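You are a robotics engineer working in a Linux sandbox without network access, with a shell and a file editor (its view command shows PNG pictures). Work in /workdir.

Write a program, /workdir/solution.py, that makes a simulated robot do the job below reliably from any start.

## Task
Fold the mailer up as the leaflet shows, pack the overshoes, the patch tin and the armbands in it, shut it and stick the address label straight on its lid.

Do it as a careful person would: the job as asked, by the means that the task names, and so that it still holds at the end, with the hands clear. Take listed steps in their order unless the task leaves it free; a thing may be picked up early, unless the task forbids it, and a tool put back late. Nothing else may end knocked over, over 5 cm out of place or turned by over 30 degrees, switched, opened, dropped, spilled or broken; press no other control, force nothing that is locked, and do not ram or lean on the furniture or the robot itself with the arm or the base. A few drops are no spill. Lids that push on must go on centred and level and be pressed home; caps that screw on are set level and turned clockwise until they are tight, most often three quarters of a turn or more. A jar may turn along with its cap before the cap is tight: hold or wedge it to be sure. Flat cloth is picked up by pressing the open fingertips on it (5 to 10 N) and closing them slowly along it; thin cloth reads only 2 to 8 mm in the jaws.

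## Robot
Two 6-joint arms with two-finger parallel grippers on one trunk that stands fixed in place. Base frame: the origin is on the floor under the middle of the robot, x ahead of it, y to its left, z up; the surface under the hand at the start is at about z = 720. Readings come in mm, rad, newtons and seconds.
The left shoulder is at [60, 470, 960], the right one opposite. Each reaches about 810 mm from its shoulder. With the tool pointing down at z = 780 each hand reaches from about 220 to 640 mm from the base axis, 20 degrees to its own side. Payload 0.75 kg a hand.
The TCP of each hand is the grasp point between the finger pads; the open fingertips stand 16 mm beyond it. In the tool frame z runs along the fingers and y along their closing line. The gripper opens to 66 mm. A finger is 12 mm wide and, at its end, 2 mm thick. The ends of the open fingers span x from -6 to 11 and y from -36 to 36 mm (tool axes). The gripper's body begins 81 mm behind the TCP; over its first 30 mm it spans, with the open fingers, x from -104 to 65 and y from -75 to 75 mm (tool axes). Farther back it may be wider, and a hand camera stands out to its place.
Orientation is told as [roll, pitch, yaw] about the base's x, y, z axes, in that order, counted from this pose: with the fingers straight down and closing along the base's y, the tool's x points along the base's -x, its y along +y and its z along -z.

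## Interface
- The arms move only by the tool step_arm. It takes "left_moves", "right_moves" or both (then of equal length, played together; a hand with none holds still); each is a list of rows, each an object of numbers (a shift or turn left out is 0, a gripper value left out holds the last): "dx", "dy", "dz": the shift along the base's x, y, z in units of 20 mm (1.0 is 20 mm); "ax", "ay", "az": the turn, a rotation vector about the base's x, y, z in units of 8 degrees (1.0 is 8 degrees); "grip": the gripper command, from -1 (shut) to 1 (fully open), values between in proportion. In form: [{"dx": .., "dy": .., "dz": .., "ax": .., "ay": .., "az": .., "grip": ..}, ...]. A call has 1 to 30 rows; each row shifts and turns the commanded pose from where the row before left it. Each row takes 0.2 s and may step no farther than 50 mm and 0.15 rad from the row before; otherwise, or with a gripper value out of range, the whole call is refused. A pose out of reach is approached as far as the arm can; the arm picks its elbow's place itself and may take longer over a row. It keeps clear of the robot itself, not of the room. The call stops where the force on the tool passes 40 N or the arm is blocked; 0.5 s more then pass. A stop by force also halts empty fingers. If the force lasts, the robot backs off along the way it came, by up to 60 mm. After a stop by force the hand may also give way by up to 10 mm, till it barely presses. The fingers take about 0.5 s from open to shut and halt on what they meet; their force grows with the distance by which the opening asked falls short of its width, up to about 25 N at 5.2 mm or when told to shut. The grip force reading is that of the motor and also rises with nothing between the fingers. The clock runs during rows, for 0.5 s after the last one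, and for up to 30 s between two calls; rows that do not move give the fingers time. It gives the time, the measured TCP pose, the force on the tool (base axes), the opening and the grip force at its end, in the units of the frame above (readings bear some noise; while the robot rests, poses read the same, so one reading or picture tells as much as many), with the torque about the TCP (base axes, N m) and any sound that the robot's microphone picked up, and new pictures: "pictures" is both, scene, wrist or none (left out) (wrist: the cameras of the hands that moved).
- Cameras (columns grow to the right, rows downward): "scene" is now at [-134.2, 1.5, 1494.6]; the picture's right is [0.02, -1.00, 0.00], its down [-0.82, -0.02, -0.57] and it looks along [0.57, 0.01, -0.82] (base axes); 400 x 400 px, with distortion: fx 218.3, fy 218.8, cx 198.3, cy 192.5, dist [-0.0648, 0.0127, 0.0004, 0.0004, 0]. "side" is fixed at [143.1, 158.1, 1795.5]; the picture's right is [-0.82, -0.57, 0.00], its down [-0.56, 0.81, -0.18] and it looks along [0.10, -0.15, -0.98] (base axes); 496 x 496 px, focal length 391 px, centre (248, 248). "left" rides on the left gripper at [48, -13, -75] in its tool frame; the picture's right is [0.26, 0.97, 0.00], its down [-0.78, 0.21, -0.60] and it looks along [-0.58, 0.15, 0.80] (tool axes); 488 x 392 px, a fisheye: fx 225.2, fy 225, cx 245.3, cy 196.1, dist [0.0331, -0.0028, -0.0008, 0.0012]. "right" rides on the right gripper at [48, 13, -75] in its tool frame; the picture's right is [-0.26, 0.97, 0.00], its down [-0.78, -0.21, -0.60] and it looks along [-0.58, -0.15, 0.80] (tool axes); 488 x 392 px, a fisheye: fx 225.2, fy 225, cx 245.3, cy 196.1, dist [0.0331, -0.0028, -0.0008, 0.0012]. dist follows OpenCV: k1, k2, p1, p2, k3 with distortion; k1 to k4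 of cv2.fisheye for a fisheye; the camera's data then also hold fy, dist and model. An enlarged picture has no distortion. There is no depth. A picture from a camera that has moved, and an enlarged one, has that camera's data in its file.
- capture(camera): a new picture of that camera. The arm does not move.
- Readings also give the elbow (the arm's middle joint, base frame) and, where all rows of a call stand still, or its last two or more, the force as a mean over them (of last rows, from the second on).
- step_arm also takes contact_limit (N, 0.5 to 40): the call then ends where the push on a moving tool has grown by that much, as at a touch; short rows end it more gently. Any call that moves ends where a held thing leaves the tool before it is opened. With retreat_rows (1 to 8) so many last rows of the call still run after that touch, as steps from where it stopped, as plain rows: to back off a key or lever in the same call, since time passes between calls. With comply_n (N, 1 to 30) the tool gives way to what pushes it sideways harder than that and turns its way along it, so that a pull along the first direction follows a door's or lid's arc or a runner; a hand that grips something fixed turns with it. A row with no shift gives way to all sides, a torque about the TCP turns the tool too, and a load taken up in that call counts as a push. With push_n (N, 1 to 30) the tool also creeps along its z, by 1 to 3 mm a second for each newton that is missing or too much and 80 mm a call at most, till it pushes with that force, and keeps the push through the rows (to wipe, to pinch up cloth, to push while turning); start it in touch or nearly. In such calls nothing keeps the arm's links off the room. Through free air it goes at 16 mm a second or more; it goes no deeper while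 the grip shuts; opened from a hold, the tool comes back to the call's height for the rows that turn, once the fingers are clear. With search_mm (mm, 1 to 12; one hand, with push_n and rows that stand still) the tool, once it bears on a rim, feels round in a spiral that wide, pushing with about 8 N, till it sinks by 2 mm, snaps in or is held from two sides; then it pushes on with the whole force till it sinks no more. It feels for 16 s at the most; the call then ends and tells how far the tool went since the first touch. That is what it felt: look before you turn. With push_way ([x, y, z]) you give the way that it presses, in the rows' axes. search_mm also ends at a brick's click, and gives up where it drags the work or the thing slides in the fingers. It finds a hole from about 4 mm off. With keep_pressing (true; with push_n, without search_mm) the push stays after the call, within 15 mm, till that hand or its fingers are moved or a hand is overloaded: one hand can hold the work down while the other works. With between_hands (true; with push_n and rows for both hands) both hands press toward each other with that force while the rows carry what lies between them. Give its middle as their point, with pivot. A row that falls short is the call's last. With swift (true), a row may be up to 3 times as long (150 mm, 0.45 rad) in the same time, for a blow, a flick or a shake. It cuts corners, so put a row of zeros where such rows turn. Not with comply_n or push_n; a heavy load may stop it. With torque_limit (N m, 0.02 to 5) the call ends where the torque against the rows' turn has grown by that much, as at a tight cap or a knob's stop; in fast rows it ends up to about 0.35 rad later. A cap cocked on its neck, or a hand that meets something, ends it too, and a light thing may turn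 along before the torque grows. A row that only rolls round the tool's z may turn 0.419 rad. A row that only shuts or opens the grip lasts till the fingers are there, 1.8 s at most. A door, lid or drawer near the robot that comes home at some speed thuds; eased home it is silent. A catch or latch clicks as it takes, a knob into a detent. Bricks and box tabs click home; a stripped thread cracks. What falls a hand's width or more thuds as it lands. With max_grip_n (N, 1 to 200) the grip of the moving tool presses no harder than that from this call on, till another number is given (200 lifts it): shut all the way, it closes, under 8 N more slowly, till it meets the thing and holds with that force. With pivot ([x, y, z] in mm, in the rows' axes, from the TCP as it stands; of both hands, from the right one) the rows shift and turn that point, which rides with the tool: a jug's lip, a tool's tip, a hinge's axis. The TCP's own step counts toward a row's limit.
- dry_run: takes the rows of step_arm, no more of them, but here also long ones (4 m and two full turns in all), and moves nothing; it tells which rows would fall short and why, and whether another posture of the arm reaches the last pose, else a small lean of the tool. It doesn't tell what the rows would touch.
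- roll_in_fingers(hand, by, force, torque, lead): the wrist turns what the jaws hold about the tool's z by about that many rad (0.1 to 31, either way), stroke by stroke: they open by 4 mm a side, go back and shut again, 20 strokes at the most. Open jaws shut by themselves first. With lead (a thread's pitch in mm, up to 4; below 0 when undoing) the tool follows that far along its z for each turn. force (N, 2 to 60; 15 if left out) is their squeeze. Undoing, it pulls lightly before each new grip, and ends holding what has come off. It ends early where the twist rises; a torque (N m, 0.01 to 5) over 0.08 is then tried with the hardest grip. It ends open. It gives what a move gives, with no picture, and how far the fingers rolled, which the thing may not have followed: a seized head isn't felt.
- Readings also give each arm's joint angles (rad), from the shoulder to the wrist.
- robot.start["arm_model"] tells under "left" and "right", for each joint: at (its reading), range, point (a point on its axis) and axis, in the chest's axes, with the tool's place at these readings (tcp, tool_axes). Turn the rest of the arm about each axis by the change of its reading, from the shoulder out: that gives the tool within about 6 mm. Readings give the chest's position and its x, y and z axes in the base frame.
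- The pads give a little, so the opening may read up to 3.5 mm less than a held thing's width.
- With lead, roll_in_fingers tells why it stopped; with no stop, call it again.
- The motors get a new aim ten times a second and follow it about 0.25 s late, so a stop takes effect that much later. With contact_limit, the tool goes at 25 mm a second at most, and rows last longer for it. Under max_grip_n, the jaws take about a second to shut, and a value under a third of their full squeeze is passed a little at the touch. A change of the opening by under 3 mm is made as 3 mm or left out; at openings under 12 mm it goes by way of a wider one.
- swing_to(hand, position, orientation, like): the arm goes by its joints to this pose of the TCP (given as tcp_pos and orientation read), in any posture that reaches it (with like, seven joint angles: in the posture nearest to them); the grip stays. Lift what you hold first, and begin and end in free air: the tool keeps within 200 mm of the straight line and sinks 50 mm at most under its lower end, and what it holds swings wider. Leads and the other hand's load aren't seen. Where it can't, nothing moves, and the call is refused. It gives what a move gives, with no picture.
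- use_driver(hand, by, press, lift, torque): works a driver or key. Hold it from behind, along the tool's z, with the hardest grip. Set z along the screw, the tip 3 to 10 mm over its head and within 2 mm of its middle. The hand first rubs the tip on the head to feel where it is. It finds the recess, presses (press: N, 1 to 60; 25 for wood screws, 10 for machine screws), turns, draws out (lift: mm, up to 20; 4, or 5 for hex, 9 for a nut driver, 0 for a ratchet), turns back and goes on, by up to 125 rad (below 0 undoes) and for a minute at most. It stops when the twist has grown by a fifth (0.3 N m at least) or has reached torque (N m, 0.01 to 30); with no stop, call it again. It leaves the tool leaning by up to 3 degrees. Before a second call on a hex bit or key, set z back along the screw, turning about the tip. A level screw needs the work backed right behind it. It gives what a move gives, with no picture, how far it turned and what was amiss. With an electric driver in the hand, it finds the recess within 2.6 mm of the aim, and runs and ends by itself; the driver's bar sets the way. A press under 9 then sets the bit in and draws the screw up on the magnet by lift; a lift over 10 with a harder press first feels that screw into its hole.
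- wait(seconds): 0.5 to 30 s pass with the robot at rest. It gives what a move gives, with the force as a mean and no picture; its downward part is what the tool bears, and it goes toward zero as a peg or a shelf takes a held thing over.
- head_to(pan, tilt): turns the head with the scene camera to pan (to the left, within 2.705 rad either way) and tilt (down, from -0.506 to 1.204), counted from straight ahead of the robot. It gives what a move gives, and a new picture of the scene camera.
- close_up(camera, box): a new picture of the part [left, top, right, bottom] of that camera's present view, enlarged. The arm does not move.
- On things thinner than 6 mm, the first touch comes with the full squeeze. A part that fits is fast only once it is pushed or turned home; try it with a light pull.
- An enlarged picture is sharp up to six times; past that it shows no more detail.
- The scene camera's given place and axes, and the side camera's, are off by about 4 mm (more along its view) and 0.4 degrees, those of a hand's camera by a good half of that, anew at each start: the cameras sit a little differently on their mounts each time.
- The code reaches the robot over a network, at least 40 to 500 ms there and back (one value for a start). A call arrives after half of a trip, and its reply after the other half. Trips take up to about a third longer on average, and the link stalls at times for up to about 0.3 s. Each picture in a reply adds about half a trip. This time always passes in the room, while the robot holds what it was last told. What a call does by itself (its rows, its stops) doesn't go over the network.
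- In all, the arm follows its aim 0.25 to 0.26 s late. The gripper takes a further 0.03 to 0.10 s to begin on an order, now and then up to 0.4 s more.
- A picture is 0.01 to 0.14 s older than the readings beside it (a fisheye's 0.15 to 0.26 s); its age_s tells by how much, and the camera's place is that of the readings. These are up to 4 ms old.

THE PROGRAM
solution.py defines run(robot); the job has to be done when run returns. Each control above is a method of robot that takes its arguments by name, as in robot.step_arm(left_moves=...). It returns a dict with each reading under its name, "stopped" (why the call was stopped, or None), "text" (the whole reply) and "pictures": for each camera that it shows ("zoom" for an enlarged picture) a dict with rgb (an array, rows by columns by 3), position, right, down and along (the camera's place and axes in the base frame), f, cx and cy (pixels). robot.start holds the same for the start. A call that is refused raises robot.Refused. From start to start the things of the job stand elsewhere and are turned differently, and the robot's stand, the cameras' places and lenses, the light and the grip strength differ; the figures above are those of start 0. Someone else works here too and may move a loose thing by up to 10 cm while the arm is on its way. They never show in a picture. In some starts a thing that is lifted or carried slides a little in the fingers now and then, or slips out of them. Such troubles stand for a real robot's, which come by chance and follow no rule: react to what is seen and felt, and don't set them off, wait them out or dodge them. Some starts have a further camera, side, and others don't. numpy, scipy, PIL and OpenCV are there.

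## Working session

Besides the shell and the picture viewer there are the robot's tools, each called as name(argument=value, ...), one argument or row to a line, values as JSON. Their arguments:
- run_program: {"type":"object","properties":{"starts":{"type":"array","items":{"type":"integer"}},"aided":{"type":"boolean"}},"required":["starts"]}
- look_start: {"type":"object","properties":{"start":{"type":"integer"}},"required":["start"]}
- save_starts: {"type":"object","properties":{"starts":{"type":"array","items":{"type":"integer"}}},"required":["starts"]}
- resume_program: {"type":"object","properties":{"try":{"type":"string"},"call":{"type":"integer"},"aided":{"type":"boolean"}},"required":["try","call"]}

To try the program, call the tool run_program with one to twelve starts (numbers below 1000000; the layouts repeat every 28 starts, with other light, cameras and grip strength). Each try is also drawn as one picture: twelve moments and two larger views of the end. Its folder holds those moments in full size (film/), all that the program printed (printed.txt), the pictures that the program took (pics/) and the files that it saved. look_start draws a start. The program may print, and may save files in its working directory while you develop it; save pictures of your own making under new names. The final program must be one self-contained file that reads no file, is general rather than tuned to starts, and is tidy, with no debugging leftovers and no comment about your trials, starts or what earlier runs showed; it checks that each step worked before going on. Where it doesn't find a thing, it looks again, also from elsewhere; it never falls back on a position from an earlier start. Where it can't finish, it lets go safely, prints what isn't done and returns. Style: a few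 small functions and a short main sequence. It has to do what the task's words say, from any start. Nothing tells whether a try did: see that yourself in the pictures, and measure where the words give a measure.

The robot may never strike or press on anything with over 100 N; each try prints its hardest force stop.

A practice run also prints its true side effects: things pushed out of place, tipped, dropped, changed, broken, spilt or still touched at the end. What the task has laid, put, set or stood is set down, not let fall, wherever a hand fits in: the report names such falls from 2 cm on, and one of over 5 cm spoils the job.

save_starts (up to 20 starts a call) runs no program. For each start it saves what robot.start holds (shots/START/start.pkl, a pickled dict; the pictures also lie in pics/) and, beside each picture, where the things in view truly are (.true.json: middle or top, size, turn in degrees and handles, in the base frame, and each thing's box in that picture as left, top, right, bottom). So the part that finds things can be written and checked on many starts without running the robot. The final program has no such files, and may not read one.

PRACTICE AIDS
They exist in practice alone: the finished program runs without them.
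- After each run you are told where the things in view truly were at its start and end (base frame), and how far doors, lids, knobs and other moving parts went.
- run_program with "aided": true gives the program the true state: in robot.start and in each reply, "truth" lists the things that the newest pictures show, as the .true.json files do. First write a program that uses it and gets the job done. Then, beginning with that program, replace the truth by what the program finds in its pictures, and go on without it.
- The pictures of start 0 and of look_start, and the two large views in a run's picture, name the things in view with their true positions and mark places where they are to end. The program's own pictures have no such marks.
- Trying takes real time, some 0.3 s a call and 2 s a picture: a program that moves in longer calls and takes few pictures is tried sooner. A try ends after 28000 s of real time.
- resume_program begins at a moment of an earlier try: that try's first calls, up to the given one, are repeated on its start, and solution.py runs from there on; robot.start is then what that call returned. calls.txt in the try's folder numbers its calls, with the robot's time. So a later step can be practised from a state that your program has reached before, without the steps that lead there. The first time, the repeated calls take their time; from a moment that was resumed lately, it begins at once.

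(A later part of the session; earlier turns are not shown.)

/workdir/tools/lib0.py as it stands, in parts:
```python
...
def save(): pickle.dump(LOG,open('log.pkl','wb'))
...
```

View /tmp/rev_end.png

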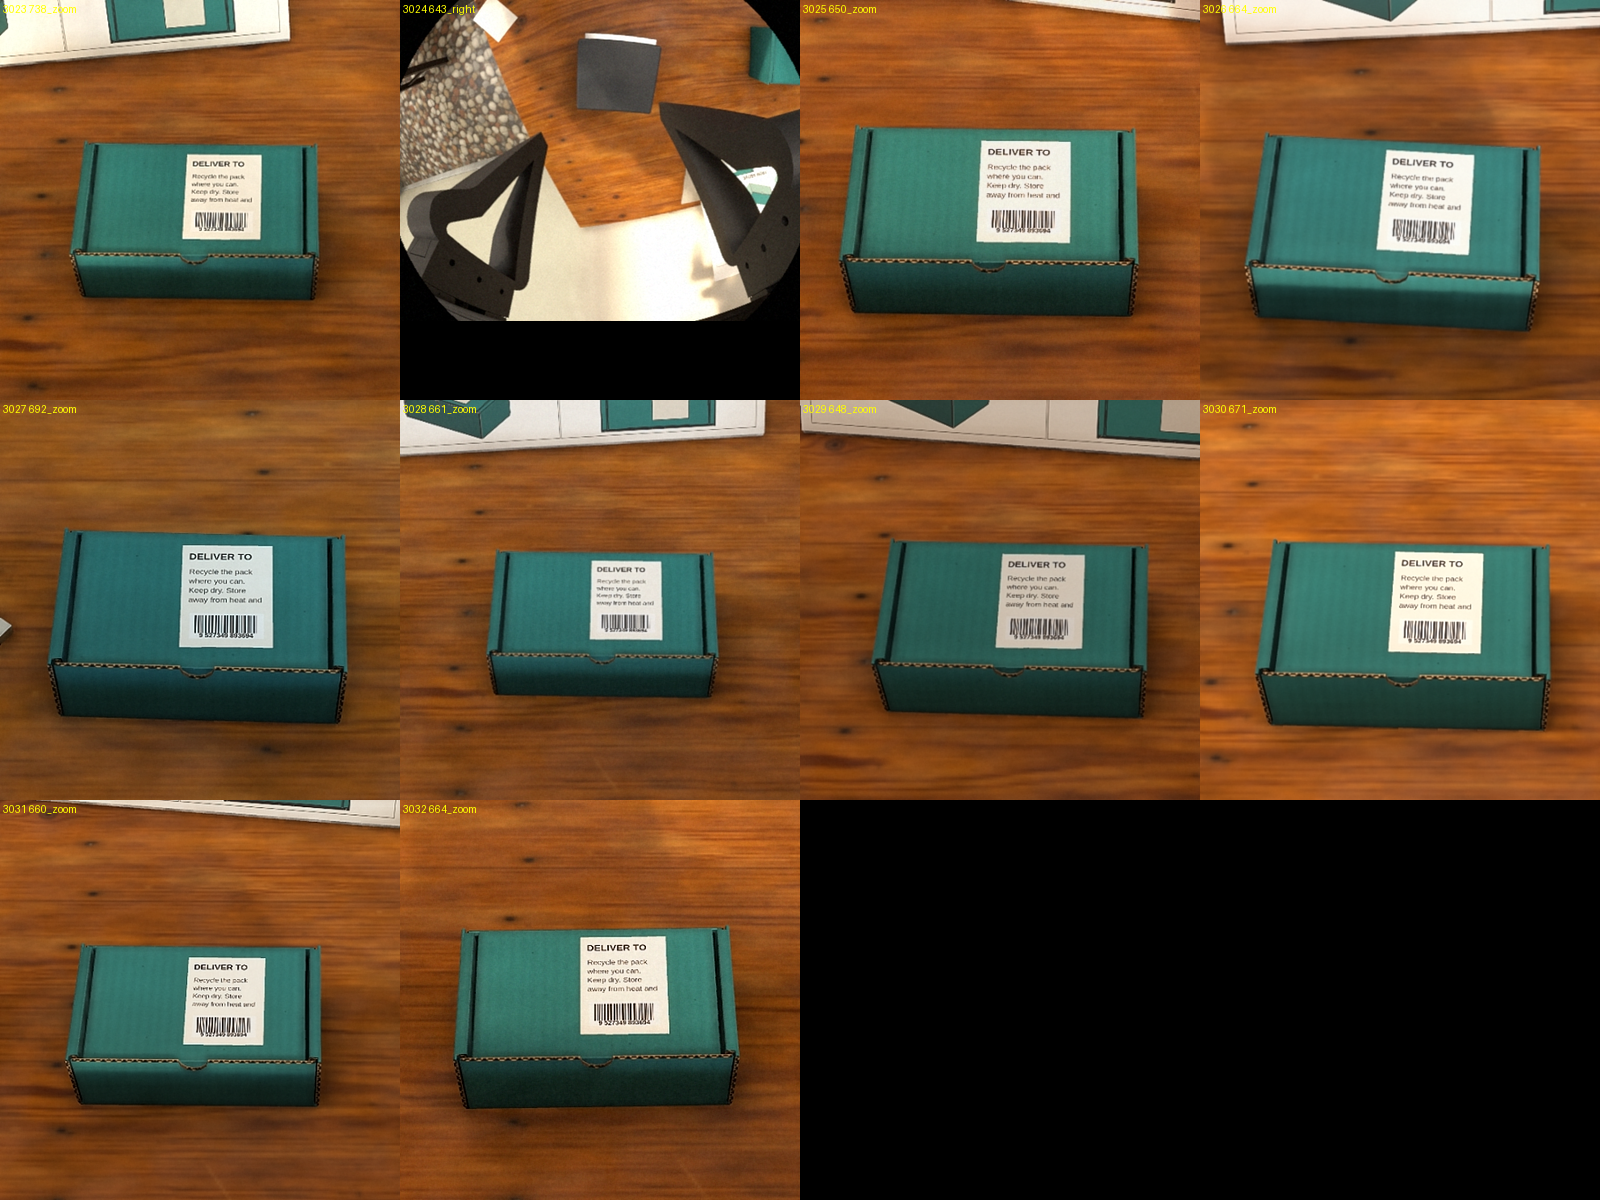

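View /tmp/rev_pack.png

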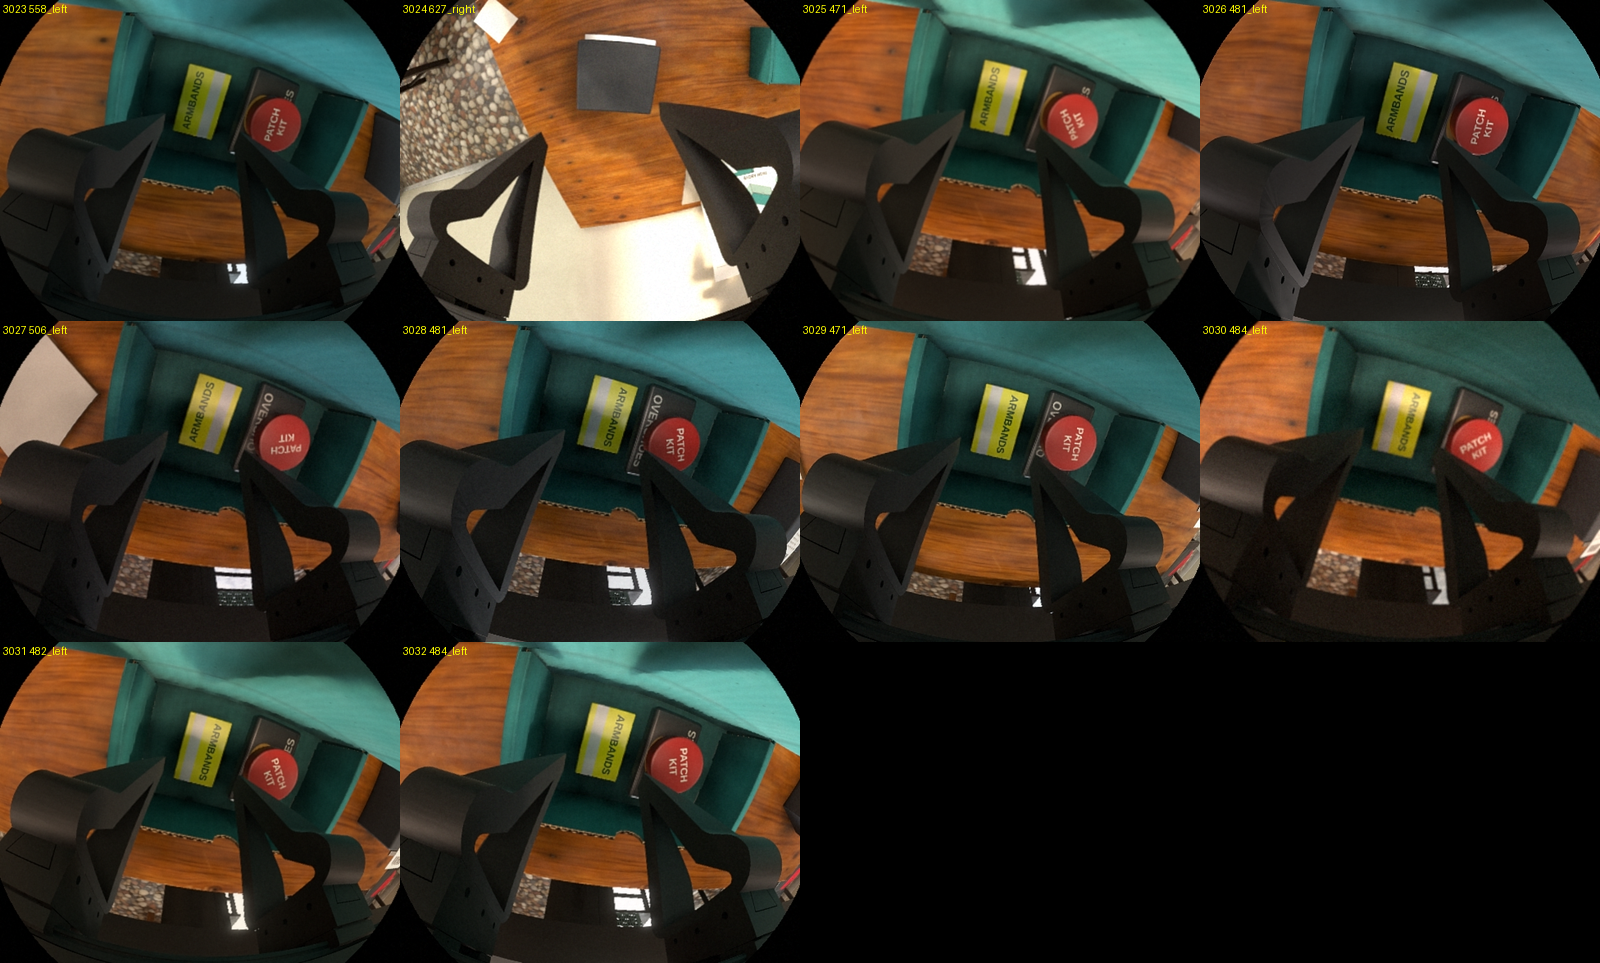

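View /tmp/moved.png

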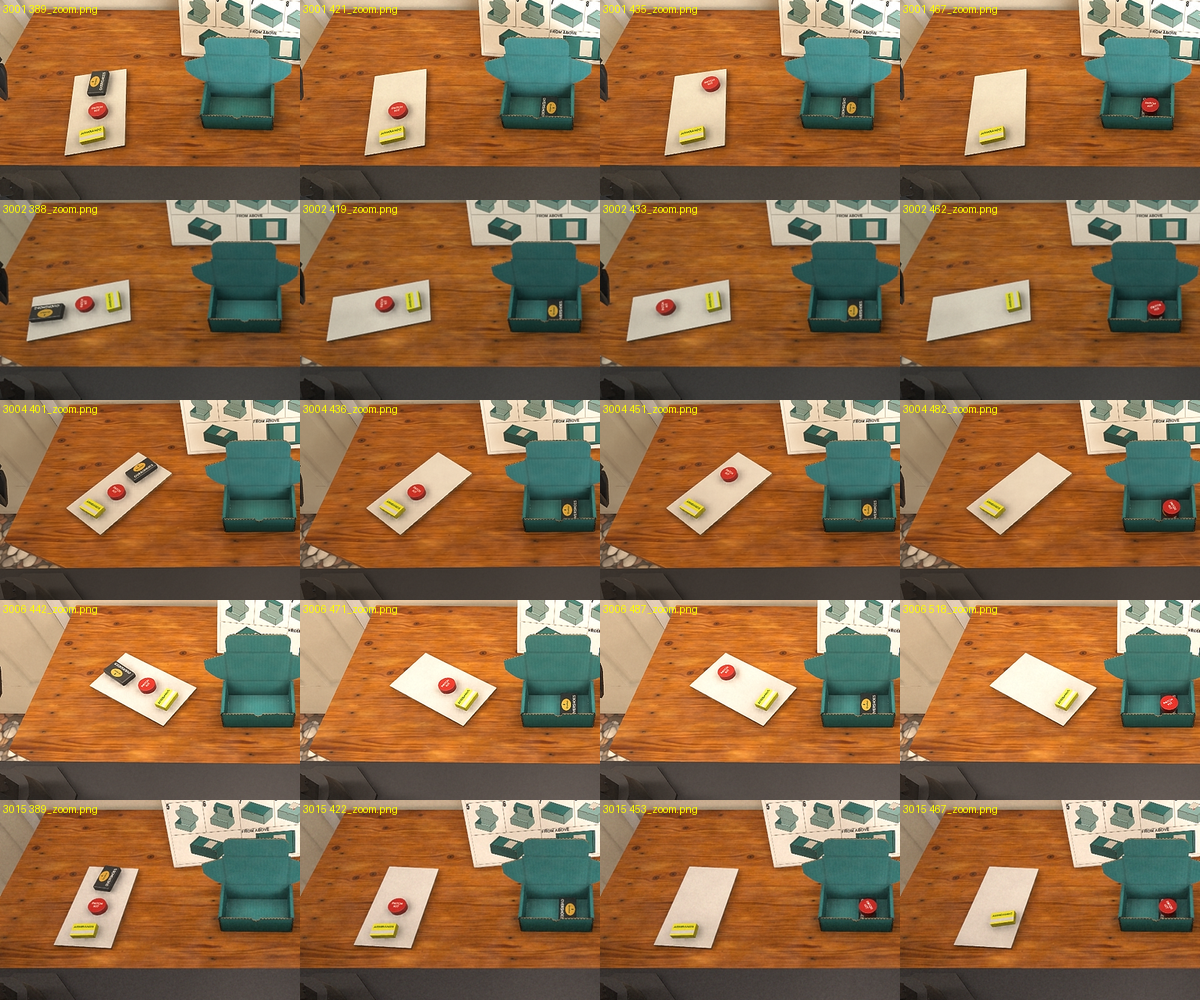

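```bash
cd /workdir && cat tools/mont.py | head -30; cat src/dev.py; cat src/full.txt; ls runs/127_start3024 runs/127_start3024/film; python3 - <<'E'
from PIL import Image
ims=[Image.open(f'runs/127_start3024/pics/{n}.png').convert('RGB').resize((500,500)) for n in ('574_zoom','580_zoom','581_zoom','589_zoom','598_zoom','600_zoom','601_zoom','605_right')]
W=Image.new('RGB',(2000,1000))
for i,m in enumerate(ims): W.paste(m,(500*(i%4),500*(i//4)))
W.save('/tmp/l3024.png')
E
```

```text
import sys
from PIL import Image, ImageDraw
def mont(files,out,cols=3,size=None,label=True):
    ims=[Image.open(f).convert('RGB') for f in files]
    if size: ims=[i.resize((size,int(size*i.height/i.width)),Image.LANCZOS) for i in ims]
    w=max(i.width for i in ims); h=max(i.height for i in ims)
    rows=(len(ims)+cols-1)//cols
    M=Image.new('RGB',(w*cols,h*rows))
    for k,i in enumerate(ims):
        if label: ImageDraw.Draw(i).text((3,3),files[k].split('/')[-1][:-4],fill=(255,255,0))
        M.paste(i,((k%cols)*w,(k//cols)*h))
    M.save(out)
if __name__=='__main__':
    mont(sys.argv[4:],sys.argv[1],int(sys.argv[2]),int(sys.argv[3]) or None)
# ---------------------------------------------------------------- development harness
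import pickle, time, traceback, os, copy
np.set_printoptions(precision=1, suppress=True, linewidth=200)
LOG = []; NOTE = []
def note(*a):
    NOTE.append(f"[{BASE + len(LOG)}] " + " ".join(str(x) for x in a))
BASE = 0
class Recorder:
    def __init__(s, robot):
        global AIDED; AIDED = 'truth' in robot.start
        s._r = robot; s.start = robot.start; s.Refused = robot.Refused
    def __getattr__(s, name):
        def f(**kw):
            t = time.time(); r = getattr(s._r, name)(**kw)
            LOG.append((name, kw, r, time.time() - t))
            extra = [l for l in r['text'].split('\n') if not l.startswith(('left_', 'right_', 'time', 'chest', 'head', 'left joints', 'right joints', 'taken', 'truth', 'stops so far')) and 'of its own' not in l]
            if extra: note('  TEXT', [e[:75] for e in extra])
            return r
        return f
def dev_save():
    pickle.dump([(n, k, {a: b for a, b in r.items() if a != 'pictures'}, t) for n, k, r, t in LOG], open('log.pkl', 'wb')); pickle.dump((LOOKS, WRIST), open('looks.pkl', 'wb')); open('notes.txt', 'w').write('\n'.join(NOTE) + '\n')
def checkpoint(rig, name):
    r = rig.robot; rig.robot = None
    pickle.dump((BASE + len(LOG), rig.__dict__ | {'arms': {h: a.__dict__ for h, a in rig.arms.items()}}), open(f'cp_{name}.pkl', 'wb')); rig.robot = r
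    note('CHECKPOINT', name)
def restore(robot, run, name):
    global BASE
    BASE, d = pickle.load(open(f'/workdir/runs/{run}/cp_{name}.pkl', 'rb'))
    rig = Rig.__new__(Rig); rig.clicks = 0; rig.taken = {}; rig.found = {}; rig.gains = {}; rig.tray = vec(390, 15, -90); rig.__dict__.update(d); rig.robot = robot
    for h, a in d['arms'].items():
        arm = Arm.__new__(Arm); arm.bent = np.zeros(6); arm.sure = False; arm.__dict__.update(a); rig.arms[h] = arm
    return rig
def dbg(rig, point, half=130, cam='side', tag=''):
    """debug picture; also notes the truth"""
    if cam == 'side':
        pic = rig.side; u, v = project(pic, point); w = max(42, pic['f'] * half / ((point - pic['position']) @ pic['along']))
        u, v = np.clip([u, v], w, 496 - w)
        r = rig.call('close_up', camera='side', box=[int(u - w), int(v - w), int(u + w), int(v + w)])
    else:
        scene_zoom(rig, point, half); r = LOG[-1][2]
    note(tag, truth_line(r))
    return r
def truth_line(r):
    T = r.get('truth') or []
    sh = lambda n: ''.join(w[0].upper() if w in ('left', 'right') else w[:2] for w in n.split()[1:])
    return ' '.join([f"{sh(t['name'])}={t['now']:.0f}" for t in T if 'now' in t and abs(t['now']) > 0.6] + [f"{t['name']}@{t['centre']},{t['yaw']},{t.get('tilt')}" for t in T if t['name'] == 'mailer'])
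def true_state(rig, tag=None, half=150, given=None):
    """box pose (calibrated frame) and hinge angles from the truth of a side zoom"""
    r = {'truth': given} if given else dbg(rig, vec(*rig.blank[:2], 760), half, tag=tag or '')
    if given: note(tag, truth_line(r))
    T = {t['name']: t for t in r['truth']}
    piv = {'mailer': (0, 0), 'mailer front wall': (0, -54), 'mailer back wall': (0, 54), 'mailer left outer wall': (-93.3, 0), 'mailer right outer wall': (93.3, 0)}
    have = [n for n in piv if n in T]
    if 'mailer' in T:
        m = T['mailer']
        f = lambda x: np.r_[np.concatenate([(rot_z(np.radians(x[2]))[:2, :2] @ piv[n] + x[:2] - np.array(T[n].get('pivot', T[n]['centre'])[:2])) for n in have]), x[2] - m['yaw']]
        x = least_squares(f, np.r_[m['centre'][:2], m['yaw']]).x
        if not hasattr(rig, 'true_off'): rig.true_off = rig.blank - x; note('true_off', rig.true_off)
        rig.blank = x + rig.true_off
    rig.true_things = getattr(rig, 'true_things', {}) | {t[0]: t for t in true_things(r['truth'])}
    rig.true = getattr(rig, 'true', {}) | {TRUE_NAMES[n[7:]]: t['now'] for n, t in T.items() if 'now' in t}
    return rig.true
TRUE_NAMES = {'front wall': 'front', 'back wall': 'back', 'lid': 'lid', 'tuck flap': 'flap'}
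for _h in SIDE:
    for _a, _b in (('front ear',) * 2, ('back ear',) * 2, ('lid wing', 'wing'), ('outer wall', 'outer'), ('wall top', 'top'), ('inner wall', 'inner')):
        TRUE_NAMES[f'{_h} {_a}'] = f'{_h} {_b}'
PARTS = {'rail': ((-26, -75, -127), (19, 75, -95)), 'd405': ((-112, -23, -152), (-58, 23, -100)), 'mount': ((-58, -15, -166), (-24, 15, -116)),
         'fish': ((33, -24, -104), (61, 24, -80)), 'stalk': ((16, -21, -126), (56, 21, -101)), 'motor': ((-32, -37, -186), (24, 37, -127)), 'wrist': ((-38, -36, -250), (30, 36, -186))}
def _surf(lo, hi, d=12):
    g = np.stack(np.meshgrid(*[np.linspace(a, b, max(2, int((b - a) / d) + 1)) for a, b in zip(lo, hi)], indexing='ij'), -1).reshape(-1, 3)
    return g[((g == lo) | (g == hi)).any(1)]
PART_PTS = {k: _surf(*v) for k, v in PARTS.items()}
def finger_pts(gap, s):
    out = []
    for d in list(np.arange(0, 71, 3.5)) + [82, 95]:
        e = min(d, 68)
        for x in np.linspace(-4.85 - .36 * e, 4.85 + .2 * e, 4):
            for y in (min(.1 * d, 7), 2.5 + .42 * e): out.append((x, s * (gap / 2 + y), -d))
    return np.array(out)
def box_dist(P, lo, hi):
    q = np.abs(P - (np.array(lo) + hi) / 2) - (np.array(hi) - lo) / 2
    return np.linalg.norm(np.maximum(q, 0), axis=-1) + np.minimum(q.max(-1), 0)
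def poly_dist(P, poly):
    A = np.array(poly, float); B = np.roll(A, -1, 0); d = B - A
    w = P[:, None, :2] - A; t = np.clip((w * d).sum(-1) / (d * d).sum(-1), 0, 1)
    e = np.linalg.norm(w - t[..., None] * d, axis=-1).min(1)
    cross = ((A[:, 1] > P[:, None, 1]) != (B[:, 1] > P[:, None, 1])) & (P[:, None, 0] < A[:, 0] + w[..., 1] * d[:, 0] / (d[:, 1] + 1e-9))
    return np.hypot(np.where(cross.sum(1) % 2, 0, e), np.maximum(np.abs(P[:, 2]) - 1.5, 0))
def clearances(poses, gaps, qs=None, panels=None, things=(), fingers=False, only=None, far=30):
    """poses: hand -> fingertip pose. Returns sorted list of (distance, what)"""
    out = []; W = {}
    for h, (p, R) in poses.items():
        W[h] = {k: v @ R.T + p for k, v in PART_PTS.items()}
        W[h]['finger'] = np.vstack([finger_pts(gaps[h], s) for s in (1, -1)]) @ R.T + p
        if qs and qs.get(h) is not None:
            pts = chain(h, qs[h])[2]; d = unit(pts[3] - pts[2]); a = unit(np.cross(d, [0, 0, 1])); b = np.cross(d, a)
            W[h]['fore'] = np.array([pts[2] + t * (pts[3] - pts[2]) + 36 * (i * a + j * b) for t in np.linspace(0, 1, 16) for i, j in ((1, 0), (-1, 0), (0, 1), (0, -1), (.8, .8), (-.8, .8), (.8, -.8), (-.8, -.8))])
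    pc = {n: (p + R @ vec(*np.mean(PANELS[n][3], 0), 0), np.linalg.norm(np.array(PANELS[n][3]) - np.mean(PANELS[n][3], 0), axis=1).max()) for n, (p, R) in (panels or {}).items()}
    for h in (only or poses):
        for k, P in W[h].items():
            m = P.mean(0); rad = np.linalg.norm(P - m, axis=1).max() + far
            if k != 'finger': out.append((P[:, 2].min() - TABLE, f'{h} {k}-table'))
            if m[0] - rad < 182 and m[2] - rad < 835: out.append((box_dist(P, (-400, -700, 773), (182, 700, 835)).min(), f'{h} {k}-deck'))
            if m[0] + rad > 575: out.append((np.maximum(np.maximum((575 - P[:, 0]) * .875 + (P[:, 2] - 720) * .485, P[:, 2] - 995), np.abs(P[:, 1] - 40) - 290).min(), f'{h} {k}-leaflet'))
            for n, c, size, yaw in things:
                if P[:, 2].min() < c[2] + size[2] / 2 + far and np.linalg.norm(m - c) < rad + np.linalg.norm(size) / 2:
                    out.append((box_dist((P - c) @ rot_z(np.radians(yaw)), -np.array(size) / 2, np.array(size) / 2).min(), f'{h} {k}-{n}'))
            if panels and (fingers or k != 'finger'):
                for n, (p, R) in panels.items():
                    if np.linalg.norm(m - pc[n][0]) < rad + pc[n][1]:
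                        L = (P - p) @ R; L = L[np.abs(L[:, 2]) < far + 2]
                        if len(L): out.append((poly_dist(L, PANELS[n][3]).min(), f'{h} {k}-{n}'))
            for o, (p, R) in poses.items():
                if o != h and np.linalg.norm(m - p + 125 * R[:, 2]) < rad + 135:
                    L = (P - p) @ R
                    for k2, (lo, hi) in PARTS.items(): out.append((box_dist(L, lo, hi).min(), f'{h} {k}-{o} {k2}'))
    if len(poses) == 2 and np.linalg.norm(poses['left'][0] - poses['right'][0]) < 200:
        out.append((np.linalg.norm(W['left']['finger'][::3, None] - W['right']['finger'][None, ::3], axis=-1).min(), 'finger-finger'))
    return sorted(out)
def true_things(T):
    out = []
    for t in T:
        if t['name'] in ('overshoes', 'patch tin', 'armbands', 'small order board', 'label feeder'): out.append((t['name'], np.array(t['centre']), t['size'], t['yaw']))
    return out
FINGERS = True
def caller():
    import sys
    f = sys._getframe(2); st = []; sw = f.f_code.co_name == 'swing'
    while f:
        if f.f_code.co_name not in ('_checked', 'move', 'swing', 'run', '<module>', 'settle', 'one', 'f') and 'sol' in f.f_code.co_filename: st.append(f'{f.f_code.co_name}:{f.f_lineno}')
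        f = f.f_back
    return '<'.join(st[:2]) + (' swing' if sw else '')
_play = Rig.play
def _checked(self, full, jaws={}):
    worst = {}; who = caller(); paths = {h: [q for q, _ in P] for h, P in full.items()}
    n = len(next(iter(paths.values())))
    for k in sorted(set(list(range(0, n, 2)) + [n - 1])):
        qs = {h: paths[h][k] if h in paths else a.q for h, a in self.arms.items()}
        for d, w in clearances({h: a.pose(qs[h]) for h, a in self.arms.items()}, {h: a.opening + (jaws.get(h, a.opening) - a.opening) * k / n for h, a in self.arms.items()}, qs, panels=panel_poses(place_of(*self.blank), self.angles) if hasattr(self,'angles') and self.blank is not None else None, things=list(getattr(self, 'true_things', {}).values()), only=list(paths), far=8, fingers=who.endswith('swing'))[:3]:
            if d < 6 and not ('finger-' in w and w.split('-')[1] in ('overshoes', 'patch tin', 'armbands', 'small order board')): worst[w] = min(worst.get(w, 99), round(d))
    for h, P in paths.items():
        m = min(abs(q[4]) for q in P)
        if m < 0.15: worst[h + ' q5'] = round(float(m), 2)
    if worst: note('  CLEAR', who, {k.replace('right','R').replace('left','L'): v for k, v in worst.items()})
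    return _play(self, full, jaws)
if globals().get("CHECK", False): Rig.play = _checked
def where(rig, hand, finger=0):
    a = rig.arms[hand]; p, R = a.pose(); at, B = place_of(*rig.blank)
    return B.T @ (p + R[:, 1] * SIDE[hand] * finger * a.gap / 2 - at) * [SIDE[hand], 1, 1]
AIDED = False; WRIST = []; LOOKS = []; REP = True
def true_now(r):
    T = {t['name']: t for t in r.get('truth') or []}
    return T, {TRUE_NAMES[n[7:]]: t['now'] for n, t in T.items() if 'now' in t}
def rep(rig, tag, hand=None, finger=0, half=230):
    if hand: note(tag, where(rig, hand, finger), rig.arms[hand].force, round(rig.arms[hand].gap, 1))
    if AIDED and REP: scene_zoom(rig, vec(*rig.blank[:2], 770), 260); note('     ', truth_line(LOG[-1][2]))
def seen(rig, last, doubt, unsure):
    r = LOG[-1][2]; T, A = true_now(r); off = ''
    if 'mailer' in T:
        m = np.r_[T['mailer']['centre'][:2], T['mailer']['yaw']]
        if not hasattr(rig, 'true_off'): rig.true_off = rig.blank - m
        off = (rig.blank - m - rig.true_off).round()
        note('      ', truth_line(r))
    names = list(unsure) + [k for k in (('lid', 'flap') if is_tray(rig) else ('back', 'front')) if k not in unsure and (is_tray(rig) or rig.angles.get(k, 0) > 5)]
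    note('SEE', caller().split('<')[-1].split(':')[0], rig.blank.round(), 'moved', (rig.blank - last).round(), 'err', off, 'doubt', round(doubt), *[f"{k}:{rig.angles[k]:.0f}/{A.get(k, '')}" for k in names])
    pic = nudged(r['pictures']['zoom'], rig.scene_error)
    LOOKS.append(dict(call=BASE + len(LOG), where=caller(), pic=pic, last=last, blank=rig.blank.copy(), angles=dict(rig.angles), true=A, unsure=unsure, doubt=doubt, off=off))

_joints = Arm.joints
def _joints2(self, pose, near=None):
    q = _joints(self, pose, near); e = np.degrees(apart(self.pose(q), pose)[1])
    if e > 6 and not (NOTE and 'leant' in NOTE[-1]): note('  CLEAR', caller(), {self.hand[0].upper() + ' leant': -round(e)})
    return q
Arm.joints = _joints2

def label_truth(rig, tag):
    if not AIDED: return
    scene_zoom(rig,vec(*rig.arms['right'].pose()[0][:2],790) if 'pe' in str(tag) or 'pin' in str(tag) else vec(*rig.blank[:2],790),100); r=LOG[-1][2]
    note(tag,[(t['centre'],t['yaw'],t['tilt'],t.get('foot_top_z')) for t in r.get('truth') or [] if t['name']=='address label'],truth_line(r))
def caller_of(e): return '>'.join(f'{f.name}:{f.lineno}' for f in [f for f in traceback.extract_tb(e.__traceback__) if f.name not in('move','swing','joints','<dictcomp>','<module>','one','play','work','_joints2')][-3:])

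def go_on(robot, run, name, first, last=None):
    """resume: steps first..last (1-based) from a checkpoint"""
    rig = restore(Recorder(robot), run, name)
    try:
        for k in range(first - 1, last or len(STEPS)):
            attempt(rig, *STEPS[k]); checkpoint(rig, f's{k + 1}')
        print('DONE')
    except Exception as e: print(caller_of(e), repr(e)[:150]); note(traceback.format_exc())
    finally: dev_save()
def run(robot):
    try: main(Recorder(robot))
    finally: dev_save()
runs/127_start3024:
calls.txt
film
film.png
pics
printed.txt
solution.py

runs/127_start3024/film:
00_0s.png
01_37s.png
02_87s.png
03_126s.png
04_204s.png
05_293s.png
06_462s.png
07_639s.png
08_795s.png
09_933s.png
10_1158s.png
11_1340s.png
```

View /tmp/l3024.png

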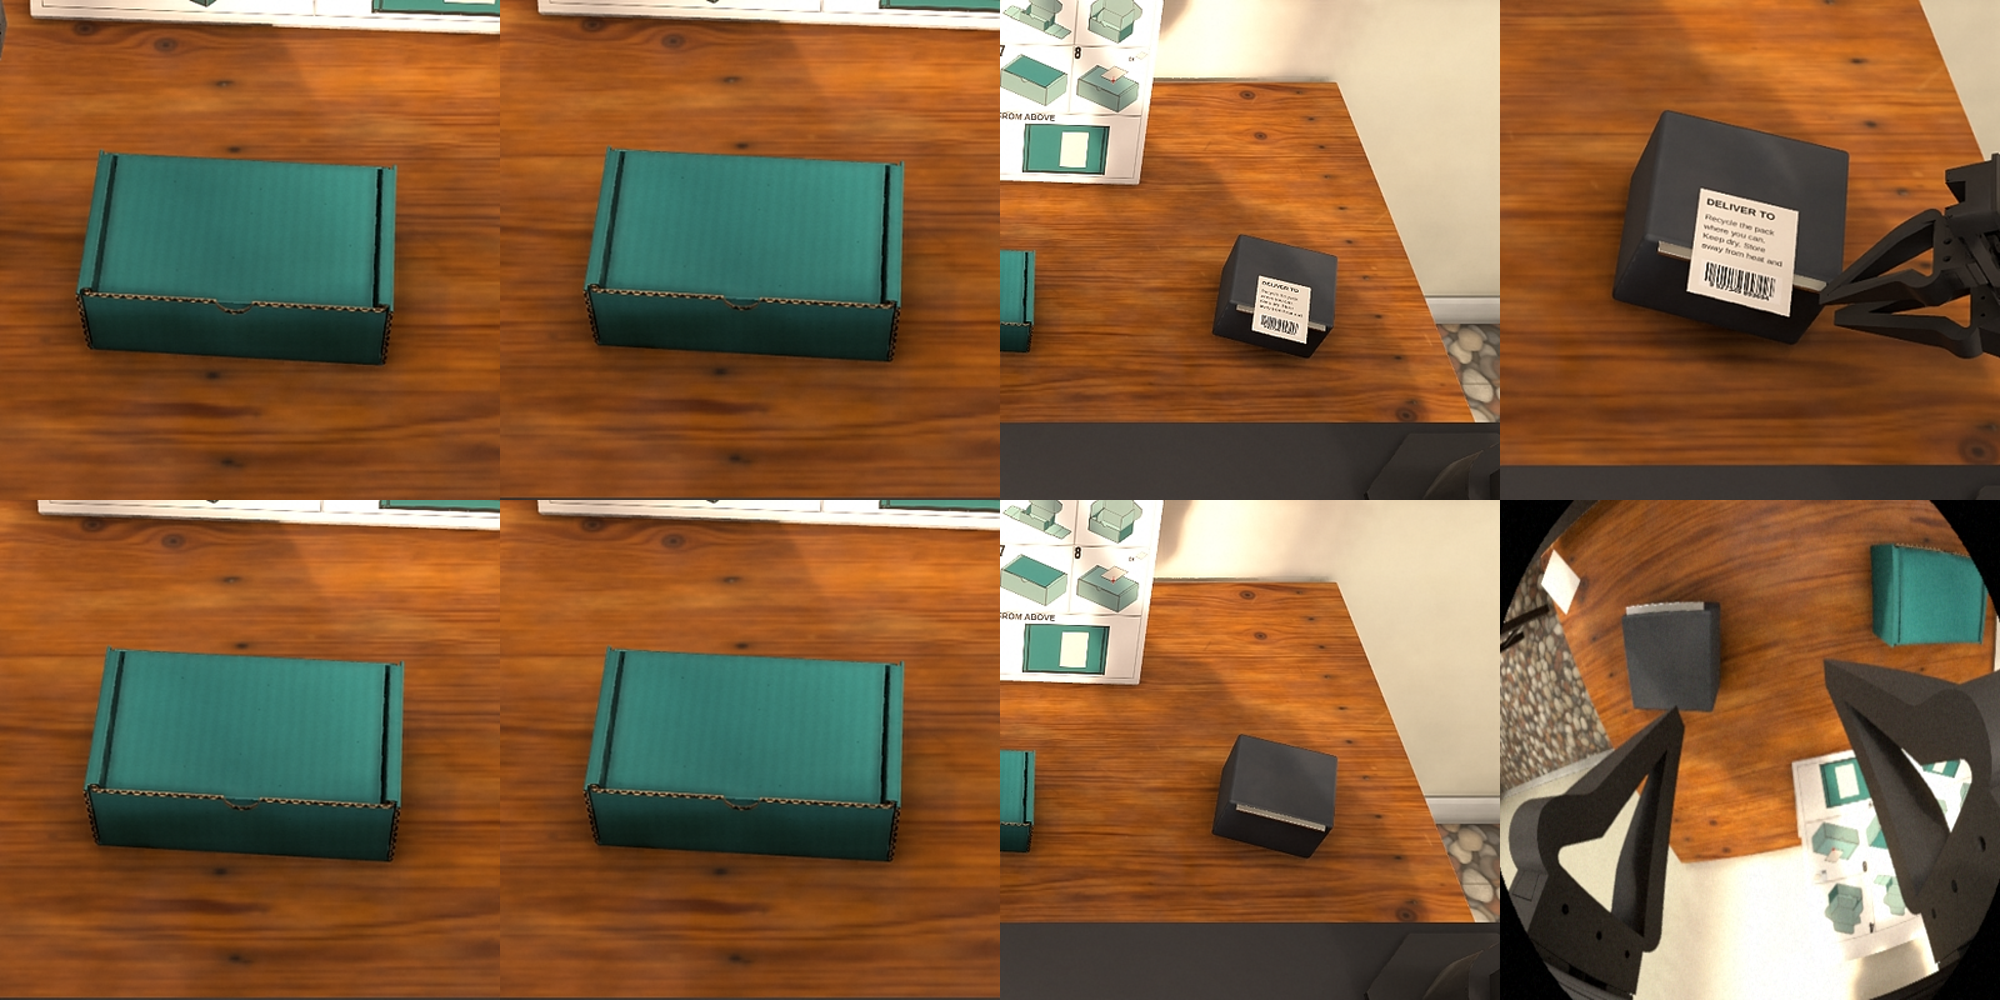

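```bash
cd /workdir && cat > solution.py <<'E'
import numpy as np
def show(t, r):
    print(t, r.get('stopped'), *[np.round(r[k],2) for k in ('right_tcp_pos','right_orientation','right_force','right_ft_torque','right_opening','right_finger_force','right_joint angles','right_elbow')], [ (x['name'],x['centre'],x['yaw'],x.get('tilt')) for x in r.get('truth') or [] if 'label' in x['name']])
def run(robot):
    show('start', robot.start)
    r = robot.capture(camera='right'); show('cap', r) if 'right_tcp_pos' in r else print([x for x in r.get('truth') or [] if 'label' in x['name']])
    robot.capture(camera='scene')
    robot.close_up(camera='scene', box=[255,160,335,240])
    r = robot.wait(seconds=0.5); show('wait', r)
    r = robot.step_arm(right_moves=[{'grip':-1},{'grip':-1}]); show('shut', r); print(r['text'][:900])
    robot.capture(camera='right')
    robot.close_up(camera='scene', box=[255,160,335,240])
    r = robot.wait(seconds=0.5); show('wait', r)
E
```

```text
(no output)
```

resume_program(
  try="127_start3024",
  call=531,
  aided=true,
)

```text
start 3024: the program ran to its end; ended at 1259 s after 8 calls; force stops 0; side effects: parcel label is still touched; picture: runs/128_start3024/film.png
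truly, at the start (base frame, mm): mailer middle [258.0, 1.0, 721.0], turned -108.0 degrees; overshoes middle [443.0, 278.0, 737.0], turned -86.0 degrees; mailer inside top [262.0, 0.0, 723.0], turned -108.0 degrees; patch tin middle [421.0, 375.0, 737.0], turned -170.0 degrees; armbands middle [418.0, 454.0, 737.0], turned -165.0 degrees; address label middle [341.0, -360.0, 795.0], turned -108.0 degrees; small order board middle [428.0, 361.0, 724.0], turned -170.0 degrees; mailer back wall middle [339.0, -25.0, 721.0], turned to -0.0 degrees (shut 90.0, open 0.0); mailer right back ear middle [303.0, -133.0, 721.0], turned to 0.0 degrees (shut 90.0, open 0.0); mailer right outer wall middle [219.0, -117.0, 721.0], turned to -0.0 degrees (shut 90.0, open 0.0); mailer lid middle [419.0, -51.0, 721.0], turned to -0.0 degrees (shut 90.0, open 0.0); mailer front wall middle [177.0, 28.0, 721.0], turned to -0.0 degrees (shut 90.0, open 0.0); mailer right wall top middle [208.0, -150.0, 721.0], turned to 0.0 degrees (shut 90.0, open 0.0); mailer right lid wing middle [387.0, -151.0, 721.0], turned to 0.0 degrees (shut 90.0, open 0.0); mailer right front ear middle [143.0, -80.0, 721.0], turned to -0.0 degrees (shut 90.0, open 0.0); mailer left back ear middle [373.0, 83.0, 721.0], turned to 0.0 degrees (shut 90.0, open 0.0)
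truly, at the end (base frame, mm): mailer middle [386.0, 19.0, 721.0], turned -94.0 degrees; overshoes middle [388.0, -8.0, 731.0], turned -4.0 degrees; mailer inside top [390.0, 19.0, 723.0], turned -94.0 degrees; patch tin middle [388.0, -11.0, 748.0], turned 125.0 degrees; armbands middle [388.0, 51.0, 731.0], turned -5.0 degrees; address label middle [340.0, -360.0, 800.0], turned -108.0 degrees; label feeder middle [382.0, -373.0, 757.0], turned -108.0 degrees; mailer right wall top middle [380.0, -71.0, 785.0], turned to 81.8 degrees (shut 90.0, open 0.0); mailer right outer wall middle [380.0, -74.0, 753.0], turned to 89.6 degrees (shut 90.0, open 0.0); mailer right inner wall middle [380.0, -67.0, 755.0], turned to 97.4 degrees (shut 90.0, open 0.0); mailer right lid wing middle [382.0, -63.0, 759.0], turned to 89.1 degrees (shut 90.0, open 0.0); mailer right back ear middle [410.0, -73.0, 751.0], turned to 89.5 degrees (shut 90.0, open 0.0); small order board middle [429.0, 361.0, 724.0], turned -170.0 degrees; mailer front wall middle [332.0, 23.0, 753.0], turned to 89.2 degrees (shut 90.0, open 0.0); mailer tuck flap middle [335.0, 23.0, 752.0], turned to 88.3 degrees (shut 90.0, open 0.0); mailer lid middle [386.0, 19.0, 782.0], turned to 91.3 degrees (shut 90.0, open 0.0)
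truly, parts that move: mailer back wall turns from 90 (shut) to 0 (open) degrees: -0 at the start, -0 to 145.5 on the way, 91.2 at the end; mailer right back ear turns from 90 (shut) to 0 (open) degrees: 0 at the start, -8.9 to 153.7 on the way, 89.5 at the end; mailer right outer wall turns from 90 (shut) to 0 (open) degrees: -0 at the start, -0 to 91 on the way, 89.6 at the end; mailer lid turns from 90 (shut) to 0 (open) degrees: -0 at the start, -3 to 91.3 on the way, 91.3 at the end; mailer front wall turns from 90 (shut) to 0 (open) degrees: -0 at the start, -0 to 90.1 on the way, 89.2 at the end; mailer right wall top turns from 90 (shut) to 0 (open) degrees: 0 at the start, -0.1 to 99.4 on the way, 81.8 at the end; mailer right lid wing turns from 90 (shut) to 0 (open) degrees: 0 at the start, 0 to 152.5 on the way, 89.1 at the end; mailer right front ear turns from 90 (shut) to 0 (open) degrees: -0 at the start, -0 to 161.3 on the way, 89.5 at the end
start None [ 295.  -385.6  800.4] [ 0.79  0.01 -0.33] [-8.   0.2  5.7] [0.3  0.   0.18] 20.0 0.0 [-0.26  0.26  0.    2.67  1.42  0.8  -1.26] [ 190.9 -503.9 1233.9] [('address label', [341.0, -360.0, 795.0], -108.0, 0), ('label feeder', [381.0, -373.0, 757.0], -108.0, 0)]
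[{'name': 'address label', 'centre': [341.0, -360.0, 795.0], 'size': [60.0, 80.0, 0.0], 'yaw': -108.0, 'tilt': 0, 'foot_top_z': [794.0, 796.0]}, {'name': 'label feeder', 'centre': [381.0, -373.0, 757.0], 'size': [120.0, 118.0, 75.0], 'yaw': -108.0, 'tilt': 0, 'foot_top_z': [720.0, 795.0]}]
wait None [ 296.2 -385.7  800.2] [ 0.79  0.01 -0.33] [-6.  -0.7  4.7] [ 0.28 -0.02  0.16] 20.0 0.1 [-0.26  0.26  0.    2.67  1.42  0.8  -1.26] [ 190.9 -503.9 1233.9] [('address label', [341.0, -360.0, 795.0], -108.0, 0), ('label feeder', [381.0, -373.0, 757.0], -108.0, 0)]
shut None [ 296.5 -382.5  804.7] [ 0.81 -0.01 -0.3 ] [-10.4  -6.2  23.2] [ 0.32 -0.29  0.37] 1.1 31.4 [-0.26  0.26  0.    2.66  1.41  0.82 -1.28] [ 189.1 -504.1 1235. ] [('address label', [340.0, -360.0, 800.0], -108.0, 0), ('label feeder', [382.0, -373.0, 757.0], -108.0, 0)]
time_s: 1256.3
left_tcp_pos: [256.1, 535.4, 979.9]
left_orientation: [-0.051, 0.033, 0.078]
left_force: [4.8, 2.2, -0.6]
left_mean force: [4.48, 2.9, -0.28]
left_ft_torque: [-0.11, 0.04, 0.0]
left_opening: 65.9
left_finger_force: 0.1
left_joint angles: [-0.361, -0.44, 0.0, 2.272, 0.04, 1.356, -0.291]
left_elbow: [-9.1, 443.9, 1257.0]
right_tcp_pos: [296.5, -382.5, 804.7]
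right_orientation: [0.808, -0.007, -0.302]
right_force: [-10.4, -6.2, 23.2]
right_mean force: [-10.88, -4.26, 19.41]
right_ft_torque: [0.32, -0.29, 0.37]
right_opening: 1.1
right_finger_force: 31.4
right_joint angles: [-0.255, 0.255, 0.0, 2.665, 1.414, 0.82, -1.278]
right_elbow: [189.1, -504.1, 1235.0]
right joints allow a turn about the tool's z of: [2.094, -1.745]
chest position: [-0.7, 0.3, 959.8]
chest axes: [[1.0, 0.0, 0.0006], [0.0, 1.0, -0.0002], [-0.0006, 0.0002, 1.0]]
head pan, tilt: [-0.002, 1.002]
wait None [ 296.6 -382.2  804.8] [ 0.81 -0.01 -0.3 ] [-8.5 -5.1 22.3] [ 0.48 -0.21  0.53] 1.1 31.0 [-0.25  0.26  0.    2.66  1.42  0.82 -1.28] [ 188.9 -503.  1235. ] [('address label', [340.0, -360.0, 800.0], -108.0, 0), ('label feeder', [382.0, -373.0, 757.0], -108.0, 0)]
```

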